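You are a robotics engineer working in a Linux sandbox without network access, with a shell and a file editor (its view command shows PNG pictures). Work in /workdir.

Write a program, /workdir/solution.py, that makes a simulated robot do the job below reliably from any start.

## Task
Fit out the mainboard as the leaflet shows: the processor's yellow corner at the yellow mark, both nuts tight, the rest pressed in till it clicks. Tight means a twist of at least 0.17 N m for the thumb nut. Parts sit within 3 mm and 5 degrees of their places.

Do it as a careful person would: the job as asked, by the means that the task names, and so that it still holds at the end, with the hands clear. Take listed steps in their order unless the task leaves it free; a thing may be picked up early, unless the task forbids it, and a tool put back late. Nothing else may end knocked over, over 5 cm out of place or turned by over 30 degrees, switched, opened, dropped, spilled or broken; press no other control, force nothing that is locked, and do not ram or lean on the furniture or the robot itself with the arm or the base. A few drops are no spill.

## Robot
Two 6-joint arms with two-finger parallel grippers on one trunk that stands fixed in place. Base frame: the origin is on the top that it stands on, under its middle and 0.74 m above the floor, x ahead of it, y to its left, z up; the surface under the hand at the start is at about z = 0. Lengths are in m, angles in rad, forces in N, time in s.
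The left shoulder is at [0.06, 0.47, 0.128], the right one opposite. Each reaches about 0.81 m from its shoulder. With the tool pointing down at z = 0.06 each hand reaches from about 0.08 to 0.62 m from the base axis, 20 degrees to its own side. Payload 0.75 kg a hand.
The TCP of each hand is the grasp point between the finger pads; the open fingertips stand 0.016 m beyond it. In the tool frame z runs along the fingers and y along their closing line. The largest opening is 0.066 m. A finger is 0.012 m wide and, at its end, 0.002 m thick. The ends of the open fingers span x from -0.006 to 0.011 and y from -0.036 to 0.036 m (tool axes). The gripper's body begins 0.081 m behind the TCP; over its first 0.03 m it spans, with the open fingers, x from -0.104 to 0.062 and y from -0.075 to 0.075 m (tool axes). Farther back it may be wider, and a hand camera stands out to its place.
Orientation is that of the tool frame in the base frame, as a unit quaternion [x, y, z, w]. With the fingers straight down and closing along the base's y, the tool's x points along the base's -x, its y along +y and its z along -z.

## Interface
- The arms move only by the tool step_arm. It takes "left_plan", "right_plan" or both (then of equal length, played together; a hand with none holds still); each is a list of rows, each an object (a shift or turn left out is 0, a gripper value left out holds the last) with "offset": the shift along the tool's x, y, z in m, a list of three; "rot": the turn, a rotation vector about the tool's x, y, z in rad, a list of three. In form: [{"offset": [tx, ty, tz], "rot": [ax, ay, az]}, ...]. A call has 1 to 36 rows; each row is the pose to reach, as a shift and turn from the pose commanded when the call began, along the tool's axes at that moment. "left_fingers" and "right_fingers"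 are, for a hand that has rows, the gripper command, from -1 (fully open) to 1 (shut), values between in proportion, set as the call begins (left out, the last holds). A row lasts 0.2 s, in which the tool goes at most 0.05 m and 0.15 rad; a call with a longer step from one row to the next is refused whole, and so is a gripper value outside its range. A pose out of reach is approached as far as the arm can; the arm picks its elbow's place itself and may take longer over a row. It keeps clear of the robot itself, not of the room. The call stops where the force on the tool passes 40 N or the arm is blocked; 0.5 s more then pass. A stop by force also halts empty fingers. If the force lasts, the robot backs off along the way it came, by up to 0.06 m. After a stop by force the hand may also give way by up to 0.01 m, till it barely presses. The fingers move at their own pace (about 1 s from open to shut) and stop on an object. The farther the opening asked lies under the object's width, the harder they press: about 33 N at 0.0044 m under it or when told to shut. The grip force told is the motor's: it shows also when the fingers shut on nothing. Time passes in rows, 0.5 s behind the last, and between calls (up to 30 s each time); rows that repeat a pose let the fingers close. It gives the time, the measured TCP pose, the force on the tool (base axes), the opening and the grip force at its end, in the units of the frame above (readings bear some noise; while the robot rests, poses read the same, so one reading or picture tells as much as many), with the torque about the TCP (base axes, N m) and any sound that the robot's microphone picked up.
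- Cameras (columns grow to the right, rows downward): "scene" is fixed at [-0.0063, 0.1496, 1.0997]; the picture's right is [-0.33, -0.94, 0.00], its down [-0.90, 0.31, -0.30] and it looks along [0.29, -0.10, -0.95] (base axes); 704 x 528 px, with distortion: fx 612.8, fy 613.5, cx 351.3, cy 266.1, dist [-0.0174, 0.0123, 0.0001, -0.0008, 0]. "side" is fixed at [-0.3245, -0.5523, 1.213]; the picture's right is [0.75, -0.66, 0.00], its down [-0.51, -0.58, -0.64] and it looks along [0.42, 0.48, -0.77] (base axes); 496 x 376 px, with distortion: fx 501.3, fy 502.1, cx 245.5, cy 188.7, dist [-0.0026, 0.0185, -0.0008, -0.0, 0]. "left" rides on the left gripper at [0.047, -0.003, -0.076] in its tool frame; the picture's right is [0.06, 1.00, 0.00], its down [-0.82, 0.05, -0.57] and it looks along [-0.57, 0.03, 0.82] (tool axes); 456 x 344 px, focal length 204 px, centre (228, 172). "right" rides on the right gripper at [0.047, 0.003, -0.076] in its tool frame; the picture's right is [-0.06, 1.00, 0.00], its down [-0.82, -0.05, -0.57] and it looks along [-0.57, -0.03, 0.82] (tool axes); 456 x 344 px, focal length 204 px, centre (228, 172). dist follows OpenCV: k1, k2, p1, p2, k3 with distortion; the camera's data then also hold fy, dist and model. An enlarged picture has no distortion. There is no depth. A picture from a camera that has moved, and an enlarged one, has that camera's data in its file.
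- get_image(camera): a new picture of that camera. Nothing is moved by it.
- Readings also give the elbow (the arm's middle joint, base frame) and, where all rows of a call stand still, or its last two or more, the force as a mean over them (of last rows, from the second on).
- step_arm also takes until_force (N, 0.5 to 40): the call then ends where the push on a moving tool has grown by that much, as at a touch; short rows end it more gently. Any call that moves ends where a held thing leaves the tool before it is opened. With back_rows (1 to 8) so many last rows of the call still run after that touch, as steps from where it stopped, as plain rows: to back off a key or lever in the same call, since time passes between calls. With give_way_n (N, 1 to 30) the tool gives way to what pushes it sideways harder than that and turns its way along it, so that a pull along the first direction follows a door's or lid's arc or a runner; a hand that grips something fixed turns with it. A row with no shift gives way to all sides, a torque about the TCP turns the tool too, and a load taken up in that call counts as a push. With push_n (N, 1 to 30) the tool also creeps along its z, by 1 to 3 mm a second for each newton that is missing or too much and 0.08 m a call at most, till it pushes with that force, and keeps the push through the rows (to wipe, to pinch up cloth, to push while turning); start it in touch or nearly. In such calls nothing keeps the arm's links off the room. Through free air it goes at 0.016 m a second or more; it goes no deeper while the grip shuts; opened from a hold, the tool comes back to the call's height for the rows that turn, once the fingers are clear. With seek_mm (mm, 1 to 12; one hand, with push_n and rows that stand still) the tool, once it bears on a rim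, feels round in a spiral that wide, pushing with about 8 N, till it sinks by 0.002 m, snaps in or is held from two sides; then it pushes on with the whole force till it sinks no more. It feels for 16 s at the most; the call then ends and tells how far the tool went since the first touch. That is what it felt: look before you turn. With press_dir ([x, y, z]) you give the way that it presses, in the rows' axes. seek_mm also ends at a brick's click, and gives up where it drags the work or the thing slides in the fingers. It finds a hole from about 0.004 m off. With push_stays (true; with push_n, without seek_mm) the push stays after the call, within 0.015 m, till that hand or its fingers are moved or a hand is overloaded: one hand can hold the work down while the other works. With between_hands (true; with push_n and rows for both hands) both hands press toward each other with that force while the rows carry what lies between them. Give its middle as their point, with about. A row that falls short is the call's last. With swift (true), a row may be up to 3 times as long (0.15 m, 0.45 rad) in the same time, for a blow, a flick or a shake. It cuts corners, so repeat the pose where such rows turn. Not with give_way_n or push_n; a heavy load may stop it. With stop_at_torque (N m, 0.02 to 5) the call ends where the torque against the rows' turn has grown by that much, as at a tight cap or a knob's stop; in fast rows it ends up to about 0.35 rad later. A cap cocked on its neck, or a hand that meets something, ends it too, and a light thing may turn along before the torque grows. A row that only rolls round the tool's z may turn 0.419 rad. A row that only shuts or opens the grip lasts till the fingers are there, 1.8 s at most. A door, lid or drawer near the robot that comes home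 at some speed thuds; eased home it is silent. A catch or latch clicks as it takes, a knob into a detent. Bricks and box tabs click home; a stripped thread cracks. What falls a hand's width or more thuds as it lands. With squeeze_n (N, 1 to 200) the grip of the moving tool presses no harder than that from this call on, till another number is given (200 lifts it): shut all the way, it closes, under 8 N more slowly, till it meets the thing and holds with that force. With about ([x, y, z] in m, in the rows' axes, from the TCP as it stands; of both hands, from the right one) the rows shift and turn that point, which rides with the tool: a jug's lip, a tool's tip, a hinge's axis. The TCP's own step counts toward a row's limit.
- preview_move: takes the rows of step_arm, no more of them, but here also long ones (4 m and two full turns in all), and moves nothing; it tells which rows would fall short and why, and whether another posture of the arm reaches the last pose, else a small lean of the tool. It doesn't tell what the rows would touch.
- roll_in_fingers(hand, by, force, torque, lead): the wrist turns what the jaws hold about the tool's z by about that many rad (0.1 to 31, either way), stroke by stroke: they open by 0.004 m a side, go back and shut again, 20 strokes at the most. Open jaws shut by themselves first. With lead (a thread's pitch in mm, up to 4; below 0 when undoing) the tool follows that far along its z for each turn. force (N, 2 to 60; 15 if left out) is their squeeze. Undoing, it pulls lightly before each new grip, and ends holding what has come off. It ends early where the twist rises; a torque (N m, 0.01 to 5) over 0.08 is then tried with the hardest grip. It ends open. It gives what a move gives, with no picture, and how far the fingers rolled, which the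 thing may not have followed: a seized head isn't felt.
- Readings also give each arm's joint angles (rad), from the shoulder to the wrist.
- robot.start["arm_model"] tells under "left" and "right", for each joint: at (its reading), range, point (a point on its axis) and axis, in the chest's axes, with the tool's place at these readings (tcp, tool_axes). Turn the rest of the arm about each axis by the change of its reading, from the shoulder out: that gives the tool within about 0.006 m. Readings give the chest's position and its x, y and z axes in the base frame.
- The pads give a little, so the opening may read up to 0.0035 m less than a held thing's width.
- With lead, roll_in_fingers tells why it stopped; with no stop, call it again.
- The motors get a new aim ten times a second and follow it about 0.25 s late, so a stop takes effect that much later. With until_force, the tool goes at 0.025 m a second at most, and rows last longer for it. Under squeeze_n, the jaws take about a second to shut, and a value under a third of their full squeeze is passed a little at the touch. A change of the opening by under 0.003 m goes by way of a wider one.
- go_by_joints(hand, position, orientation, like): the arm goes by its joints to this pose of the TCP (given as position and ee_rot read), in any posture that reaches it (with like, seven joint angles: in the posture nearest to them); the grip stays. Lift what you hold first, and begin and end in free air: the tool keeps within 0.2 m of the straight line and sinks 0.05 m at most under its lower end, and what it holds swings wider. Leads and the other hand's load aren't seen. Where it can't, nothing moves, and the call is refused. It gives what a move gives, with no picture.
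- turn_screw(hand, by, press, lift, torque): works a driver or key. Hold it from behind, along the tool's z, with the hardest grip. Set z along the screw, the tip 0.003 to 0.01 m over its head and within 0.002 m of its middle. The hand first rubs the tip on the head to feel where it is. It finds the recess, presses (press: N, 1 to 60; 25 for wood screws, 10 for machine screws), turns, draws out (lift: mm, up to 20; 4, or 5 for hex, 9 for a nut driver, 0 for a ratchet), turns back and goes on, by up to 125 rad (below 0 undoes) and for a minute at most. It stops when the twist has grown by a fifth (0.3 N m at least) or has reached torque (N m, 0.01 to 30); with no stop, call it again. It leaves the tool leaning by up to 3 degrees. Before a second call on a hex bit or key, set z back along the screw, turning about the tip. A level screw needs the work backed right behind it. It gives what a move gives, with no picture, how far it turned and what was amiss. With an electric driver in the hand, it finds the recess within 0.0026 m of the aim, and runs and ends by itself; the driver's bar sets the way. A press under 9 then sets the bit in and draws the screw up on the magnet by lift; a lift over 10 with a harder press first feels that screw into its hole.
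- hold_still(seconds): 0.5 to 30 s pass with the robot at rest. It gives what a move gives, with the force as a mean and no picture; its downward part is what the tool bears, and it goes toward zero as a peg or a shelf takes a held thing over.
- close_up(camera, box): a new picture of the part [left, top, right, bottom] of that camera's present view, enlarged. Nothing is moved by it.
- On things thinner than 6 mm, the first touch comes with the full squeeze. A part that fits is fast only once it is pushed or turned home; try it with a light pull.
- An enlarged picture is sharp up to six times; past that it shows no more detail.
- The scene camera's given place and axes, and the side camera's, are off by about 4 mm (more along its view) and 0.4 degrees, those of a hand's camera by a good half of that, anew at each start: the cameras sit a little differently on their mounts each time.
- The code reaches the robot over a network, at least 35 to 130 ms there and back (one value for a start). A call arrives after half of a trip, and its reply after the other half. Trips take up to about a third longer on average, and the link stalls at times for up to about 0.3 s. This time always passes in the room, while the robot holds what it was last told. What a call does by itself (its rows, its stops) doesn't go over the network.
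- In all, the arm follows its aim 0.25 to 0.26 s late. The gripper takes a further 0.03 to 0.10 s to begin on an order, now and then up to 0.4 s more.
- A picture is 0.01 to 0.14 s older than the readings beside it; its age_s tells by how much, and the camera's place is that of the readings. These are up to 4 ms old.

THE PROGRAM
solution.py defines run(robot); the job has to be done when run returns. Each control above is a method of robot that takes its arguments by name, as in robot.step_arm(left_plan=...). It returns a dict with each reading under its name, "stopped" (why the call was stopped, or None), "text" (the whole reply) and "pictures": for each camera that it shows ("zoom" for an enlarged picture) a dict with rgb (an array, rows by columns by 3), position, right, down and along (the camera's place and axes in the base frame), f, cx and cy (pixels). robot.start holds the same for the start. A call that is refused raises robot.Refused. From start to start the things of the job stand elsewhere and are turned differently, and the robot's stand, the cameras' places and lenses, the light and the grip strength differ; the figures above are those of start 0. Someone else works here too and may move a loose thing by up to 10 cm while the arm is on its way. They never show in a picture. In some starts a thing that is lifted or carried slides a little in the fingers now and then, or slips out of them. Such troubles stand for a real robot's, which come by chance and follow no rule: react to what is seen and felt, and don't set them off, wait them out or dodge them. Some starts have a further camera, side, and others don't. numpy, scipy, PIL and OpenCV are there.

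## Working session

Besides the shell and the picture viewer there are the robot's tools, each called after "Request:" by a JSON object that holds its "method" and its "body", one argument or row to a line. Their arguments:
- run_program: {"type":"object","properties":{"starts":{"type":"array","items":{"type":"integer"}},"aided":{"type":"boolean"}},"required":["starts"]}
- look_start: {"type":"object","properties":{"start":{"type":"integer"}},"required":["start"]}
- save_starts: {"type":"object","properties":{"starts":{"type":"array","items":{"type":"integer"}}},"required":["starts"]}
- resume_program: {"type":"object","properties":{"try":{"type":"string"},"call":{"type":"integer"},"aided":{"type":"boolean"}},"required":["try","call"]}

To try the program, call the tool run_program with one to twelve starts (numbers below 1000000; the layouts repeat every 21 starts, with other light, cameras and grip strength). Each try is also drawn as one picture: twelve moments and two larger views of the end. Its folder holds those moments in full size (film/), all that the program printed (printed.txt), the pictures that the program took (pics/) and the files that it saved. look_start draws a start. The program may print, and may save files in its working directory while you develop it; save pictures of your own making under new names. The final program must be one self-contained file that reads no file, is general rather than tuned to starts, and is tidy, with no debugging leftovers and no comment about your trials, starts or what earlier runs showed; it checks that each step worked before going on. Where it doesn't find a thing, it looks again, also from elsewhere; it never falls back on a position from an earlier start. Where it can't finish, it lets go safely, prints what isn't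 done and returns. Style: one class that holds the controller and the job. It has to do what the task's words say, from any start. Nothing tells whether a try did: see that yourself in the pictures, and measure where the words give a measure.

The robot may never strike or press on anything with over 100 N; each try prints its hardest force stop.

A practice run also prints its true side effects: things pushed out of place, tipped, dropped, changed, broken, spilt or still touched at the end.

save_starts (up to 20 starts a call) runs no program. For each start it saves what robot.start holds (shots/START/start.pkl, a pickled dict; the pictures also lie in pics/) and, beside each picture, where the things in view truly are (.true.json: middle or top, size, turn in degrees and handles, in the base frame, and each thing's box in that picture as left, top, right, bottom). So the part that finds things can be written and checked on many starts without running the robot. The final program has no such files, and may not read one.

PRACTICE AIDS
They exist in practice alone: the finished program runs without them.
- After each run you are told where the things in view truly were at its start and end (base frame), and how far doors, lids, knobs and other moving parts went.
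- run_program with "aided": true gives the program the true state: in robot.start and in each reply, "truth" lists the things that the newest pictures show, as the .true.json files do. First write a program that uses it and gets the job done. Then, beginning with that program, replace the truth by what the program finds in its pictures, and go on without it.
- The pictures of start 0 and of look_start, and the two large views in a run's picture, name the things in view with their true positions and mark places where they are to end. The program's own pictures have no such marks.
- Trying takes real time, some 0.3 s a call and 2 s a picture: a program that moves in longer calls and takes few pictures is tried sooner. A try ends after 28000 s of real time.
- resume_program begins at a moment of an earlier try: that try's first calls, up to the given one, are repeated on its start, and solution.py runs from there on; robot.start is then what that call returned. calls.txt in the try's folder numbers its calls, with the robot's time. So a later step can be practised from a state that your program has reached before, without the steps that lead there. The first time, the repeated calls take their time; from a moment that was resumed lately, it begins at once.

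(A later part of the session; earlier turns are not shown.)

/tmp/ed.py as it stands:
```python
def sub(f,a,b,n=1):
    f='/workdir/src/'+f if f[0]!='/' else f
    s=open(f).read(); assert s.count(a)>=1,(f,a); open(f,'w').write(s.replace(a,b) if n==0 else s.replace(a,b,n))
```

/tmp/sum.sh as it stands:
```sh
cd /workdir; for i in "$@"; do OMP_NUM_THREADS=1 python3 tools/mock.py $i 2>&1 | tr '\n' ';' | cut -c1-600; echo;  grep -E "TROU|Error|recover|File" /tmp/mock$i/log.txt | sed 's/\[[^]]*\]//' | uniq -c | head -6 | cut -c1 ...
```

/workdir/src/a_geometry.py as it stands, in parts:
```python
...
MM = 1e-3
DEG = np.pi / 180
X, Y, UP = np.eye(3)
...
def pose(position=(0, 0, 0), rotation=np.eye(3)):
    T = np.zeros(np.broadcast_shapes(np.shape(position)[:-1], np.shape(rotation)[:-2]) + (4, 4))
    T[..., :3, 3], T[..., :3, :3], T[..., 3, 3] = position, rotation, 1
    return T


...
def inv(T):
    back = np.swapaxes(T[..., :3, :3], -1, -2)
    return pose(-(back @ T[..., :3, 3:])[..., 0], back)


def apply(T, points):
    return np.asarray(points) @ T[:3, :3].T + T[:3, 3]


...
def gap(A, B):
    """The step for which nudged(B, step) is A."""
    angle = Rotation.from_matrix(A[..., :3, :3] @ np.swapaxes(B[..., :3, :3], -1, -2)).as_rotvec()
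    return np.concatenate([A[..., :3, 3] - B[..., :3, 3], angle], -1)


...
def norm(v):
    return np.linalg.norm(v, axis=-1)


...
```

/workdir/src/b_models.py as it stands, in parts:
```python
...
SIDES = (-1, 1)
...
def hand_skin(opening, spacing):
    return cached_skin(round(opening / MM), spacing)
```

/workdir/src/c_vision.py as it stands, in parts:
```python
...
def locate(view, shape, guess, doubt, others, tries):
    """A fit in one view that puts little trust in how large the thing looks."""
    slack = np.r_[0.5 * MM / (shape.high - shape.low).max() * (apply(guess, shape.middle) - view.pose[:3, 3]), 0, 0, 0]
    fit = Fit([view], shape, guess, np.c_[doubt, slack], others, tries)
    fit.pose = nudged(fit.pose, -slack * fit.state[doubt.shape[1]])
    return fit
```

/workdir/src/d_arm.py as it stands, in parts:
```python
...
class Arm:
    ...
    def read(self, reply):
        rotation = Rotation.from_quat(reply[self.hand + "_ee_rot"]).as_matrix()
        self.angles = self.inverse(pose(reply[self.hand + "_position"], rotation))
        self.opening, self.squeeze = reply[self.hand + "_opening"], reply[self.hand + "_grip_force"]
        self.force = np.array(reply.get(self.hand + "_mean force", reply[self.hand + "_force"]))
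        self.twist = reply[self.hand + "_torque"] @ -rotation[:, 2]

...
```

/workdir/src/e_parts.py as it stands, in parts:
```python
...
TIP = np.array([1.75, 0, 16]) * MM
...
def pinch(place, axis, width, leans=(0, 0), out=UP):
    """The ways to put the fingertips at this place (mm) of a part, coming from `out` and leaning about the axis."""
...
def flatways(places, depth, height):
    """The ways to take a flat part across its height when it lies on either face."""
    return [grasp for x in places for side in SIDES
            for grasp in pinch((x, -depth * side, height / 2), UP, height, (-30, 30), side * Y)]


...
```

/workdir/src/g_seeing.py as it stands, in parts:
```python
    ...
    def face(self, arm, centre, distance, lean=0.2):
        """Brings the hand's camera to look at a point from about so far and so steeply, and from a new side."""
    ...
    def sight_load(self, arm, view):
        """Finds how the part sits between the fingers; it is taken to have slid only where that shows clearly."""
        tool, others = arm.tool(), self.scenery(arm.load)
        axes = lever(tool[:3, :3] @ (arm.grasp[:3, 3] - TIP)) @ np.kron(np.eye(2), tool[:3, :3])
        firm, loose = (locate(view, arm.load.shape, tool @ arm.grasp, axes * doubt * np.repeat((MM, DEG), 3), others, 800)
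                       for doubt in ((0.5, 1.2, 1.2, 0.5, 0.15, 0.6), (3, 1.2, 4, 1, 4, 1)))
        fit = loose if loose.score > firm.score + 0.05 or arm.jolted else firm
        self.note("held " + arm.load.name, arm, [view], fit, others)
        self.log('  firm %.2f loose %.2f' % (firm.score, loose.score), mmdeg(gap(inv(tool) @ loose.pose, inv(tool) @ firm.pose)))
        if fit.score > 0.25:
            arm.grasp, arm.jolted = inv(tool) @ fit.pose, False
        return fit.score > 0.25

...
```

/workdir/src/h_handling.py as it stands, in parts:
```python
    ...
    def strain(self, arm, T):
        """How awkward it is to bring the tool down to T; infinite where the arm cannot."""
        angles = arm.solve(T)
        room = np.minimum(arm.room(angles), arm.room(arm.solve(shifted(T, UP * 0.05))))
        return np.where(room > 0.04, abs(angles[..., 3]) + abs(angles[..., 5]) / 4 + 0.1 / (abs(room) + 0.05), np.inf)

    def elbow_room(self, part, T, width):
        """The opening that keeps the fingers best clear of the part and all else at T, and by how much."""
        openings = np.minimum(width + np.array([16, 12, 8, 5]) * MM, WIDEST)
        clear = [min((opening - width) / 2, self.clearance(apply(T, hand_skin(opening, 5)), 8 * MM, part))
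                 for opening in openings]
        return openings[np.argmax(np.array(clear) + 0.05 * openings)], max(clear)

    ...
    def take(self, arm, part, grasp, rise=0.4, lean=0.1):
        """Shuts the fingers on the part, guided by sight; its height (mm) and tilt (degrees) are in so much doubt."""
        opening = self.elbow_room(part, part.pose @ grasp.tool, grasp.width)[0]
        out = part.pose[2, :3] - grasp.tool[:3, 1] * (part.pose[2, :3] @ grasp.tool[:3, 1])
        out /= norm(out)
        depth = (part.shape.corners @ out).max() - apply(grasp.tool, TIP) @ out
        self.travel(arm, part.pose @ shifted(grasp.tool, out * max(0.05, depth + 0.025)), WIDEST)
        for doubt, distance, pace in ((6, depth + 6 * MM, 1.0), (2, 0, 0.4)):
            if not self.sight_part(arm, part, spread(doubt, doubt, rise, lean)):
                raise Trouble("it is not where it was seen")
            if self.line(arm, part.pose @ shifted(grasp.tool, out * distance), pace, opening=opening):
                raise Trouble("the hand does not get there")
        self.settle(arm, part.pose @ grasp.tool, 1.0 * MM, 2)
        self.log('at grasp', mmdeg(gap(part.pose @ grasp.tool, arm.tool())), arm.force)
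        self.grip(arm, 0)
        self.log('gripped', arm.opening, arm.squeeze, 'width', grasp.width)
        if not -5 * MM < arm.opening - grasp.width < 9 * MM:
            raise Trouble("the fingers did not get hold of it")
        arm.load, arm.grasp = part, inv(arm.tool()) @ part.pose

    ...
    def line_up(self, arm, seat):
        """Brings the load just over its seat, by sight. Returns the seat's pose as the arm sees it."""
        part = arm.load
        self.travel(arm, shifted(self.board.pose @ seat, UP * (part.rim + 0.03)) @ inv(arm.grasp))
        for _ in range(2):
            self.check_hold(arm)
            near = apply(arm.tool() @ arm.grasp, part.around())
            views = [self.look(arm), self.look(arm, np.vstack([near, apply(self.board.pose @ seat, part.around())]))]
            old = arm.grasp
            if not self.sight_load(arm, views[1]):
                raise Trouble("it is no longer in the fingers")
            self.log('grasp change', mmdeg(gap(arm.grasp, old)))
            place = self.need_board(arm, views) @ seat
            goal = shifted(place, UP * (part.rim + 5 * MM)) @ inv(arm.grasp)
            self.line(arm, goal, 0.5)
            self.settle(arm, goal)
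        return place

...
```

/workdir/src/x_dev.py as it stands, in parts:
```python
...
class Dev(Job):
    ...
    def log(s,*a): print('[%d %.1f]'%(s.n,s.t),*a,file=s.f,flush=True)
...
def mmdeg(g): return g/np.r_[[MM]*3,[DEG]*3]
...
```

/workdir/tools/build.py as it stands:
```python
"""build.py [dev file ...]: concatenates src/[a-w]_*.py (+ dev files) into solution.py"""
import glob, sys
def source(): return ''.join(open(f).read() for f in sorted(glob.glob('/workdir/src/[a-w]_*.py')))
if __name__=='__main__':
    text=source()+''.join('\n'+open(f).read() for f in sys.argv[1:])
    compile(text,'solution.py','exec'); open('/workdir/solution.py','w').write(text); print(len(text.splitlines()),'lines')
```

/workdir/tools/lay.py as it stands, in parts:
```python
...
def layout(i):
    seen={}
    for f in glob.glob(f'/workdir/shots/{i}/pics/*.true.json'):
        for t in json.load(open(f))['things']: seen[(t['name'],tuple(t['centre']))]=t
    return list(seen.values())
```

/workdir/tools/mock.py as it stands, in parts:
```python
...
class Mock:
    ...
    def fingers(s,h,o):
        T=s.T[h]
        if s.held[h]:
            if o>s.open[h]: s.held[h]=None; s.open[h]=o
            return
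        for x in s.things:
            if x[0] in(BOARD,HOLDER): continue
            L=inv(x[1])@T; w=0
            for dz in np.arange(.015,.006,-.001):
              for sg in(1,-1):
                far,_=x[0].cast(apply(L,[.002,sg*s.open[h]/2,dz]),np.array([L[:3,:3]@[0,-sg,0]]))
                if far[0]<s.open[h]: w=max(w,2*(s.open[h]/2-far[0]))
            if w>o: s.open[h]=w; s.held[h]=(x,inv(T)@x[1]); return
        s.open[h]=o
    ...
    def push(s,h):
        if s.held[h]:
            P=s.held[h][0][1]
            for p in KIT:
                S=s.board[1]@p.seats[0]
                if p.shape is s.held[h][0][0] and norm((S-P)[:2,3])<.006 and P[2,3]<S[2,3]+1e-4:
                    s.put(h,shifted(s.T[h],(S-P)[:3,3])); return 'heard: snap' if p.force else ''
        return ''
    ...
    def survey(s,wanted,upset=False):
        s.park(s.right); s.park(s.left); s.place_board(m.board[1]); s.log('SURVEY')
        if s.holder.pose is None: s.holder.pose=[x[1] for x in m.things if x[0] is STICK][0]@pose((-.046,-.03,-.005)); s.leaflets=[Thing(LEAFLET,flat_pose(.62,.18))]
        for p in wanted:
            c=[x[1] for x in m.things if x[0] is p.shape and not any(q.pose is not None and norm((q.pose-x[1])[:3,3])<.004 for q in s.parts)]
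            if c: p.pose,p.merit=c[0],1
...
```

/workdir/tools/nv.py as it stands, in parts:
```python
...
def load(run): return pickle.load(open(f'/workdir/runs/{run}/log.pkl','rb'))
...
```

```bash
cd /workdir; cat > /tmp/x11.py <<'E'
def experiment(s):
    s.survey(s.parts); p=s.parts[8]; s.log(p.pose)
    for g in p.spare:
        st=s.strain(s.right,p.pose@g.tool)
        if st<99: s.log(apply(g.tool,TIP)*1e3,(p.pose@g.tool)[:3,2],'%.1f'%st,np.array(s.elbow_room(p,p.pose@g.tool,g.width))*1e3,'tipz %.1f'%(apply(p.pose@g.tool,hand_skin(.055,5))[:,2].min()*1e3))
E
python3 tools/build.py src/x_dev.py /tmp/x11.py; python3 tools/mock.py 10; cut -c1-130 /tmp/mock10/log.txt | awk 'NR<7 || NR%3==0' | head -40; python3 -c "
import pickle,numpy as np
P,M=pickle.load(open('/tmp/sv31.pkl','rb')); print(P['holder'],P['board'])"; python3 -c "
import sys; sys.path.insert(0,'tools')
from lay import layout
for i in range(20):
  for t in layout(i): print(i,t['name'],t['centre'],t['yaw'],t['tilt'],t['foot_top_z']) if t['name'].endswith('card') and t['tilt'] not in (0,90,89,88,91) else 0"
```

```text
1828 lines
mock 10 sim 7 s, cpu 0 s
[2 7.0] SURVEY
[2 7.0] [[-0.81  0.24 -0.54  0.5 ]
 [-0.59 -0.33  0.74 -0.14]
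 [ 0.    0.91  0.41  0.  ]
 [ 0.    0.    0.    1.  ]]
[2 7.0] [-32.  -5.  25.] [ 0.2   0.58 -0.79] 1.1 [55.   -5.75] tipz -5.8
[2 7.0] [-32.  -5.  25.] [ 0.11  0.54 -0.83] 1.8 [55.   -5.35] tipz -5.3
[2 7.0] [-32.  -5.  25.] [-0.07  0.44 -0.89] 0.8 [55.   -4.49] tipz -4.5
[2 7.0] [-16.  -5.  25.] [ 0.2   0.58 -0.79] 1.7 [55.   -5.75] tipz -5.8
[2 7.0] [-16.  -5.  25.] [ 0.02  0.49 -0.87] 0.8 [55.   -4.92] tipz -4.9
[2 7.0] [-16.  -5.  25.] [-0.07  0.44 -0.89] 2.1 [55.   -4.49] tipz -4.5
[2 7.0] [ 0. -5. 25.] [ 0.2   0.58 -0.79] 1.3 [55.   -5.75] tipz -5.8
[2 7.0] [ 0. -5. 25.] [ 0.11  0.54 -0.83] 1.7 [55.   -5.35] tipz -5.3
[2 7.0] [ 0. -5. 25.] [-0.07  0.44 -0.89] 0.8 [55.   -4.49] tipz -4.5
[2 7.0] [ 0. -5. 25.] [-0.15  0.39 -0.91] 2.2 [55.   -4.04] tipz -4.0
[2 7.0] [16. -5. 25.] [ 0.2   0.58 -0.79] 1.4 [55.   -5.75] tipz -5.8
[2 7.0] [16. -5. 25.] [ 0.11  0.54 -0.83] 1.7 [55.   -5.35] tipz -5.3
[2 7.0] [16. -5. 25.] [-0.07  0.44 -0.89] 0.8 [55.   -4.49] tipz -4.5
[2 7.0] [16. -5. 25.] [-0.15  0.39 -0.91] 2.0 [55.   -4.04] tipz -4.0
[2 7.0] [32. -5. 25.] [ 0.2   0.58 -0.79] 1.4 [55.   -5.75] tipz -5.8
[2 7.0] [32. -5. 25.] [ 0.11  0.54 -0.83] 1.7 [55.   -5.35] tipz -5.3
[2 7.0] [32. -5. 25.] [-0.07  0.44 -0.89] 0.8 [55.   -4.49] tipz -4.5
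[2 7.0] [32. -5. 25.] [-0.15  0.39 -0.91] 1.9 [55.   -4.04] tipz -4.0
[2 7.0] [32. -5. 25.] [-0.32  0.27 -0.91] 0.7 [55.   -4.04] tipz -4.0
[[-9.19670486e-02 -9.95762051e-01 -1.96599667e-06  3.45071857e-01]
 [ 9.95762051e-01 -9.19670486e-02 -1.13751219e-05 -5.77420928e-02]
 [ 1.11461078e-05 -3.00380127e-06  1.00000000e+00  5.28875072e-07]
 [ 0.00000000e+00  0.00000000e+00  0.00000000e+00  1.00000000e+00]] [[ 2.06063519e-01  9.78538618e-01  9.59472319e-06  2.95461570e-01]
 [-9.78538616e-01  2.06063519e-01 -4.48454325e-05  1.76244559e-01]
 [-4.58601099e-05 -1.47799520e-07  9.99999999e-01 -1.05586085e-06]
 [ 0.00000000e+00  0.00000000e+00  0.00000000e+00  1.00000000e+00]]
0 sound card [0.336, 0.05, 0.01] -10.0 79 [-0.005, 0.025]
8 sound card [0.479, -0.049, 0.012] 98.0 105 [-0.006, 0.03]
9 network card [0.125, 0.045, 0.015] -55.0 102 [0.0, 0.03]
10 network card [0.486, -0.117, 0.014] -144.0 66 [-0.006, 0.034]
15 sound card [0.183, -0.001, 0.015] -95.0 111 [-0.006, 0.035]
19 sound card [0.238, -0.135, 0.015] 4.0 104 [0.0, 0.03]
```

```bash
cd /workdir; python3 - <<'E'
exec(open('/tmp/ed.py').read())
sub('e_parts.py','''    """The ways to take a flat part across its height when it lies on either face."""
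    return [grasp for x in places for side in SIDES
            for grasp in pinch((x, -depth * side, height / 2), UP, height, (-30, 30), side * Y)]''','''    """The ways to take a flat part across its height when it lies on either face; deep ones are better."""
    return [grasp._replace(cost=grasp.cost + 1.3 * (depth - deep)) for x in places for side in SIDES for deep in {depth, 1.6}
            for grasp in pinch((x, -deep * side, height / 2), UP, height, (-30, 30), side * Y)]''')
sub('h_handling.py','''if not -5 * MM < arm.opening - grasp.width < 9 * MM:''','''if not 0.85 * grasp.width - 3.5 * MM < arm.opening < grasp.width + 9 * MM:''')
sub('g_seeing.py','''        firm, loose = (locate(view, arm.load.shape, tool @ arm.grasp, axes * doubt * np.repeat((MM, DEG), 3), others, 800)
                       for doubt in ((0.5, 1.2, 1.2, 0.5, 0.15, 0.6), (3, 1.2, 4, 1, 4, 1)))
        fit = loose if loose.score > firm.score + 0.05 or arm.jolted else firm
''','''        firm, loose, wild = (
            locate(view, arm.load.shape, tool @ arm.grasp, axes * doubt * np.repeat((MM, DEG), 3), others, 800)
            for doubt in ((0.5, 1.2, 1.2, 0.5, 0.15, 0.6), (3, 1.2, 4, 1, 4, 1), (6, 3, 6, 5, 10, 4)))
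        fit = loose if loose.score > firm.score + 0.05 or arm.jolted else firm
        fit = wild if wild.score > fit.score + 0.12 else fit
''')
sub('g_seeing.py',"""'  firm %.2f loose %.2f' % (firm.score, loose.score), mmdeg(gap(inv(tool) @ loose.pose, inv(tool) @ firm.pose)))""","""'  firm %.2f loose %.2f wild %.2f' % (firm.score, loose.score, wild.score), mmdeg(gap(inv(tool) @ fit.pose, arm.grasp)))""")
sub('g_seeing.py','XXXX','') if 0 else None
s=open('src/h_handling.py').read()
s=s.replace('''            old = arm.grasp
''','').replace('''            self.log('grasp change', mmdeg(gap(arm.grasp, old)))
''','')
open('src/h_handling.py','w').write(s)
sub('/workdir/tools/mock.py',"apply(L,[.002,sg*s.open[h]/2,dz])","apply(L,[.002+(dz*1e3%3-1)*.001,sg*s.open[h]/2,dz])")
sub('/workdir/tools/mock.py',"norm((S-P)[:2,3])<.006 and P[2,3]<S[2,3]+1e-4","norm((S-P)[:2,3])<.009 and P[2,3]<S[2,3]+1e-4")
E
python3 tools/build.py src/x_dev.py; (bash /tmp/sum.sh 0 1 2 3 4 5 6 7 8 9 > /tmp/o1 2>&1 & bash /tmp/sum.sh 10 11 12 13 14 15 16 17 18 19 > /tmp/o2 2>&1; wait); cat /tmp/o1 /tmp/o2 | grep .
```

```text
1822 lines
The mainboard is fitted out.;mock 0 sim 598 s, cpu 12 s;
The mainboard is fitted out.;mock 1 sim 588 s, cpu 11 s;
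The mainboard is fitted out.;mock 2 sim 584 s, cpu 10 s;
The mainboard is fitted out.;mock 3 sim 613 s, cpu 12 s;
The mainboard is fitted out.;mock 4 sim 662 s, cpu 12 s;
      1  TROUBLE it does not go in
The mainboard is fitted out.;mock 5 sim 612 s, cpu 10 s;
The mainboard is fitted out.;mock 6 sim 586 s, cpu 9 s;
The mainboard is fitted out.;mock 7 sim 611 s, cpu 11 s;
The mainboard is fitted out.;mock 8 sim 792 s, cpu 16 s;
      5  TROUBLE no clear way for the arm
      1  TROUBLE it does not go in
The mainboard is fitted out.;mock 9 sim 609 s, cpu 13 s;
The mainboard is fitted out.;mock 10 sim 609 s, cpu 11 s;
The mainboard is fitted out.;mock 11 sim 698 s, cpu 12 s;
      1  TROUBLE it does not go in
The mainboard is fitted out.;mock 12 sim 738 s, cpu 13 s;
      1  TROUBLE it does not go in
The mainboard is fitted out.;mock 13 sim 686 s, cpu 13 s;
      1  TROUBLE it does not go in
The mainboard is fitted out.;mock 14 sim 638 s, cpu 13 s;
      2  TROUBLE no clear way for the arm
The mainboard is fitted out.;mock 15 sim 738 s, cpu 12 s;
      1  TROUBLE it does not go in
The mainboard is fitted out.;mock 16 sim 555 s, cpu 10 s;
The mainboard is fitted out.;mock 17 sim 568 s, cpu 9 s;
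The mainboard is fitted out.;mock 18 sim 585 s, cpu 12 s;
The mainboard is fitted out.;mock 19 sim 670 s, cpu 13 s;
      1  TROUBLE it does not go in
```

```bash
cd /workdir; for i in 8 14; do grep -B4 "no clear" /tmp/mock$i/log.txt | cut -c1-150 | head -14; done; for i in 4 11 12 13 15 19; do grep  "=====\|TROU" /tmp/mock$i/log.txt | grep -B1 TROU | head -1; done
```

```text
[264 353.0] SEATED second memory module 0.80 [0.   0.   0.   0.65 1.13 0.02]
[264 353.0] ===== sound card 0
[266 358.4] fit 86 inspect sound card score 0.80 count 99
[266 358.4]   merits [ 0.8   0.73  0.8   0.73  0.   -0.07  0.   -0.07] [0. 0. 0. 0. 0. 0.]
[267 365.2] TROUBLE no clear way for the arm
[267 365.2] ===== sound card 1
[270 375.6] fit 87 inspect sound card score 0.80 count 99
[270 375.6]   merits [ 0.8   0.73  0.8   0.73  0.   -0.07  0.   -0.07] [0. 0. 0. 0. 0. 0.]
[272 386.2] TROUBLE no clear way for the arm
[272 386.2] ===== sound card 2
[274 393.4] fit 88 inspect sound card score 0.80 count 99
[274 393.4]   merits [ 0.8   0.73  0.8   0.73  0.   -0.07  0.   -0.07] [0. 0. 0. 0. 0. 0.]
[275 400.2] TROUBLE no clear way for the arm
[275 400.2] ===== sound card 3
[268 363.4] fit 84 board score 0.80 count 99
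[268 363.4] fit 85 seated second memory module score 0.80 count 99
[268 363.4] SEATED second memory module 0.80 [-0.    0.    0.    0.55  0.62 -0.07]
[268 363.4] ===== sound card 0
[268 363.4] TROUBLE no clear way for the arm
[270 366.4] ===== sound card 1
[270 366.4] TROUBLE no clear way for the arm
[362 507.4] ===== boot stick 0
[362 535.8] ===== boot stick 0
[364 505.2] ===== boot stick 0
[366 534.2] ===== boot stick 0
[386 569.4] ===== boot stick 0
[360 519.8] ===== boot stick 0
```

```bash
cd /workdir; ls; wc -l src/*.py solution.py
```

```text
pics
runs
shots
solution.py
src
start0
tools
   202 src/a_geometry.py
    96 src/b_models.py
   221 src/c_vision.py
   116 src/c_whole.py
   138 src/d_arm.py
   113 src/e_parts.py
   174 src/f_motion.py
   129 src/g_finding.py
   119 src/g_seeing.py
   281 src/h_handling.py
    70 src/i_nuts.py
   116 src/j_job.py
    46 src/x_dev.py
  1822 solution.py
  3643 total
```

```bash
cd /workdir; cat src/f_motion.py
```

```text
# ---------------------------------------------------------------- the job

class Trouble(Exception):
    """A step did not work out."""


class Job:
    """Controls the robot and fits out the mainboard."""

    def __init__(self, robot):
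        self.robot = robot
        self.arms = self.left, self.right = Arm("left", robot.start), Arm("right", robot.start)
        self.tints = {name: tint_of(picture["rgb"]) for name, picture in robot.start["pictures"].items()}
        self.board, self.holder, self.rest, self.parts = Thing(BOARD), Thing(HOLDER), Thing(REST), kit()
        self.cooler = self.parts[1]
        self.fixtures = [Thing(POLE, np.eye(4))] + [Thing(ARM_BASE, flat_pose(*arm.shoulder[:2])) for arm in self.arms]
        self.leaflets, self.overview, self.clutter = [], None, np.ones(Chart.grid(Chart.CELL).shape[:2])
        self.clicks, self.setbacks, self.random = 0, 0, np.random.RandomState(0)

    # ------------------------------------------------------------ moving

    def call(self, control, **arguments):
        """Uses one of the robot's controls and takes in its readings and sounds."""
        try:
            reply = getattr(self.robot, control)(**arguments)
        except self.robot.Refused as refusal:
            raise Trouble(f"the robot refused a call ({refusal})") from None
        for arm in self.arms:
            if arm.hand + "_position" in reply:
                arm.read(reply)
        sounds = " ".join(line for line in reply["text"].splitlines() if "heard" in line)
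        self.clicks += "snap" in sounds or "click" in sounds
        if "pop" in sounds:
            for part in self.parts:
                part.fast = part.fast and not part.force
        return reply

    def send(self, arm, aims, opening=None, **options):
        """One call that commands these angles, row by row."""
        steps = gap(inv(arm.forward(arm.aim)) @ arm.forward(np.array(aims)), np.eye(4))
        options[arm.hand + "_plan"] = [{"offset": list(step[:3]), "rot": list(step[3:])} for step in steps]
        if opening is not None:
            options[arm.hand + "_fingers"] = float(np.clip(1 - 2 * opening / WIDEST, -1, 1))
        reply = self.call("step_arm", **options)
        arm.aim = aims[-1]
        return reply

    def play(self, arm, aims, **options):
        """Commands any number of rows. Returns why the arm stopped short, if it did."""
        aims = list(np.linspace(arm.aim, aims[0], 2 + int(abs(aims[0] - arm.aim).max() / 0.025))[1:-1]) + list(aims)
        for first in range(0, len(aims), 36):
            reply = self.send(arm, aims[first:first + 36], **options)
            stopped = reply["stopped"] or ("out of reach" in reply["text"] and "out of reach")
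            if stopped:
                arm.aim = arm.angles
                return stopped
        return None

    def follow(self, arm, path, pace=1.0, rest=1, wrench=None, **options):
        """Runs through a list of angles, in free air or pushing with a wrench. Returns why it stopped short, if so."""
        path = np.vstack([arm.angles, path])
        steps = gap(arm.forward(path[1:]), arm.forward(path[:-1]))
        length = np.r_[0, np.cumsum(np.maximum(norm(steps[:, :3]) / 0.034, norm(steps[:, 3:]) / 0.11) + 1e-6)]
        marks = np.linspace(0, length[-1], 2 + int(length[-1] / pace))
        path = np.stack([np.interp(marks, length, joint) for joint in path.T], 1)
        aims = list(arm.aims(path, np.zeros(6) if wrench is None else wrench))
        stopped = self.play(arm, aims + aims[-1:] * (rest + (length[-1] > 1)), **options)
        if wrench is None and not stopped:
            arm.sag = np.clip(arm.sag + (arm.angles - path[-1]) * np.clip(length[-1] / 3, 0.4, 0.9), *arm.SAG)
        return stopped

    def line(self, arm, goal, pace=1.0, **options):
        return self.follow(arm, arm.straight(arm.tool(), goal), pace, **options)

    def push(self, arm, goal, force, sway):
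        """Leans on the goal with a downward force (N), which sways once round an ellipse to overcome friction."""
        aim = arm.aims(np.array([arm.angles, arm.solve(goal)]), np.zeros(6))[0]
        angles = np.arange(6) * np.pi / 3
        forces = np.vstack([np.c_[np.sin(angles), np.cos(angles)] @ sway, np.zeros((2, 3))]) - force * UP
        return self.play(arm, aim + arm.give(np.c_[forces, np.cross(goal[:3, :3] @ TIP, forces)]))

    def ease(self, arm):
        """Stops pushing."""
        self.follow(arm, [arm.angles], wrench=np.zeros(6))

    def settle(self, arm, goal, within=0.7 * MM, tries=3):
        """Corrects in free air till the fingertips are at their goal."""
        for _ in range(tries):
            miss = gap(goal @ pose(TIP), arm.tool() @ pose(TIP))
            if norm(miss[:3]) < within and norm(miss[3:]) < within / (60 * MM):
                break
            self.line(arm, goal)

    def grip(self, arm, opening, **options):
        rows = 2 + int(abs(opening - arm.opening) / (12 * MM))
        return self.send(arm, [arm.aim] * rows, opening, **options)

    def route(self, arm, goal, opening=None):
        """A clear way to the goal: straight up, over in an arch and straight down."""
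        share = np.linspace(0, 1, 32)[1:-1, None]
        for lean, bend in ((0, 0), (0.12, 0), (0.25, 0.15), (0.4, 0.35), (0.45, 0.15), (0.7, 0.6), (0.8, 0.3)):
            for height in (0, 0.11, 0.15, 0.2):
                up, down = (arm.rising(T, height) for T in (arm.tool(), goal))
                over = up[-1] + (down[-1] - up[-1]) * share
                over += np.sin(np.pi * share) ** 0.7 * (0, -lean, bend, 0, lean - bend, 0)
                over[:, 4] = np.minimum(over[:, 4], 2.1 + abs(np.cos(np.pi * share[:, 0])))
                path = np.vstack([up, over, down[::-1]])
                if self.is_clear(arm, path, opening):
                    return path
        raise Trouble("no clear way for the arm")

    def travel(self, arm, goal, opening=None):
        if self.follow(arm, self.route(arm, goal, opening), opening=opening):
            raise Trouble("the arm was stopped on its way")

    def park(self, arm, swung=0.75):
        """Takes the hand out of the way of the work and of the scene camera."""
        goal = flat_pose(*arm.shoulder[:2], 0.3, swung * np.sign(arm.shoulder[1])) @ pose(X * 0.19, turn(Y * np.pi))
        if norm(gap(goal, arm.tool())[:3]) > 0.05:
            self.travel(arm, goal)

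    def employ(self, arm):
        """Makes ready to work with one arm alone."""
        self.park(self.right if arm is self.left else self.left)
        if not arm.calibrated:
            self.calibrate(arm)

    # ------------------------------------------------------------ keeping clear

    def things(self, *without):
        held = (self.left.load, self.right.load)
        return [thing for thing in [self.board, self.holder, self.rest] + self.fixtures + self.leaflets + self.parts
                if thing.pose is not None and thing not in without + held]

    def scenery(self, *without):
        """All that may hide or lie behind a thing in a picture, as (shape, pose) pairs."""
        return ([(thing.shape, thing.pose) for thing in self.things(*without)]
                + [(arm.load.shape, arm.tool() @ arm.grasp) for arm in self.arms if arm.load and arm.load not in without])

    def clearance(self, points, limit, *without):
        """How far the points keep from the table and all that is on it, up to a limit."""
        return self.distance(points, min(limit, points[:, 2].min()), *without)

    def distance(self, points, limit, *without):
        """How far the points keep from the known things and from other clutter, up to a limit."""
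        cells = np.clip((points[:, :2] - Chart.AREA[0]) // Chart.CELL, 0, np.array(self.clutter.shape) - 1).astype(int)
        aside = np.hypot(self.clutter[cells[:, 0], cells[:, 1]], np.maximum(points[:, 2] - 0.04, 0)) - 2 * MM
        limit = min(limit, aside.min())
        low, high = points.min(0), points.max(0)
        for thing in self.things(*without):
            middle = apply(thing.pose, thing.shape.middle)
            if norm(np.clip(middle, low, high) - middle) < norm(thing.shape.high - thing.shape.middle) + limit:
                limit = thing.shape.distance(apply(inv(thing.pose), points), limit)
        return limit

    def is_clear(self, arm, path, opening=None):
        """Whether the hand and its load keep well away from everything, and no closer than at the ends."""
        if arm.room(path).min() < min(0, arm.room(path[0])):
            return False
        opening = max(arm.opening, opening or 0)
        if not arm.fouls_base(path[0], opening) and any(arm.fouls_base(angles, opening) for angles in path[1:-1:2]):
            return False
        points = hand_skin(opening, 15)
        if arm.load:
            points = np.vstack([points, apply(arm.grasp, arm.load.skin)])
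        tools = arm.tool(path)
        ends = [self.clearance(apply(tools[k], points), 0.03) - 2 * MM for k in (0, -1)]
        for T in tools[1:-1]:
            wanted = min(0.03, *(end + 0.4 * norm(T[:2, 3] - tools[k][:2, 3]) for end, k in zip(ends, (0, -1))))
            if self.clearance(apply(T, points), wanted) < wanted:
                return False
        return True
```

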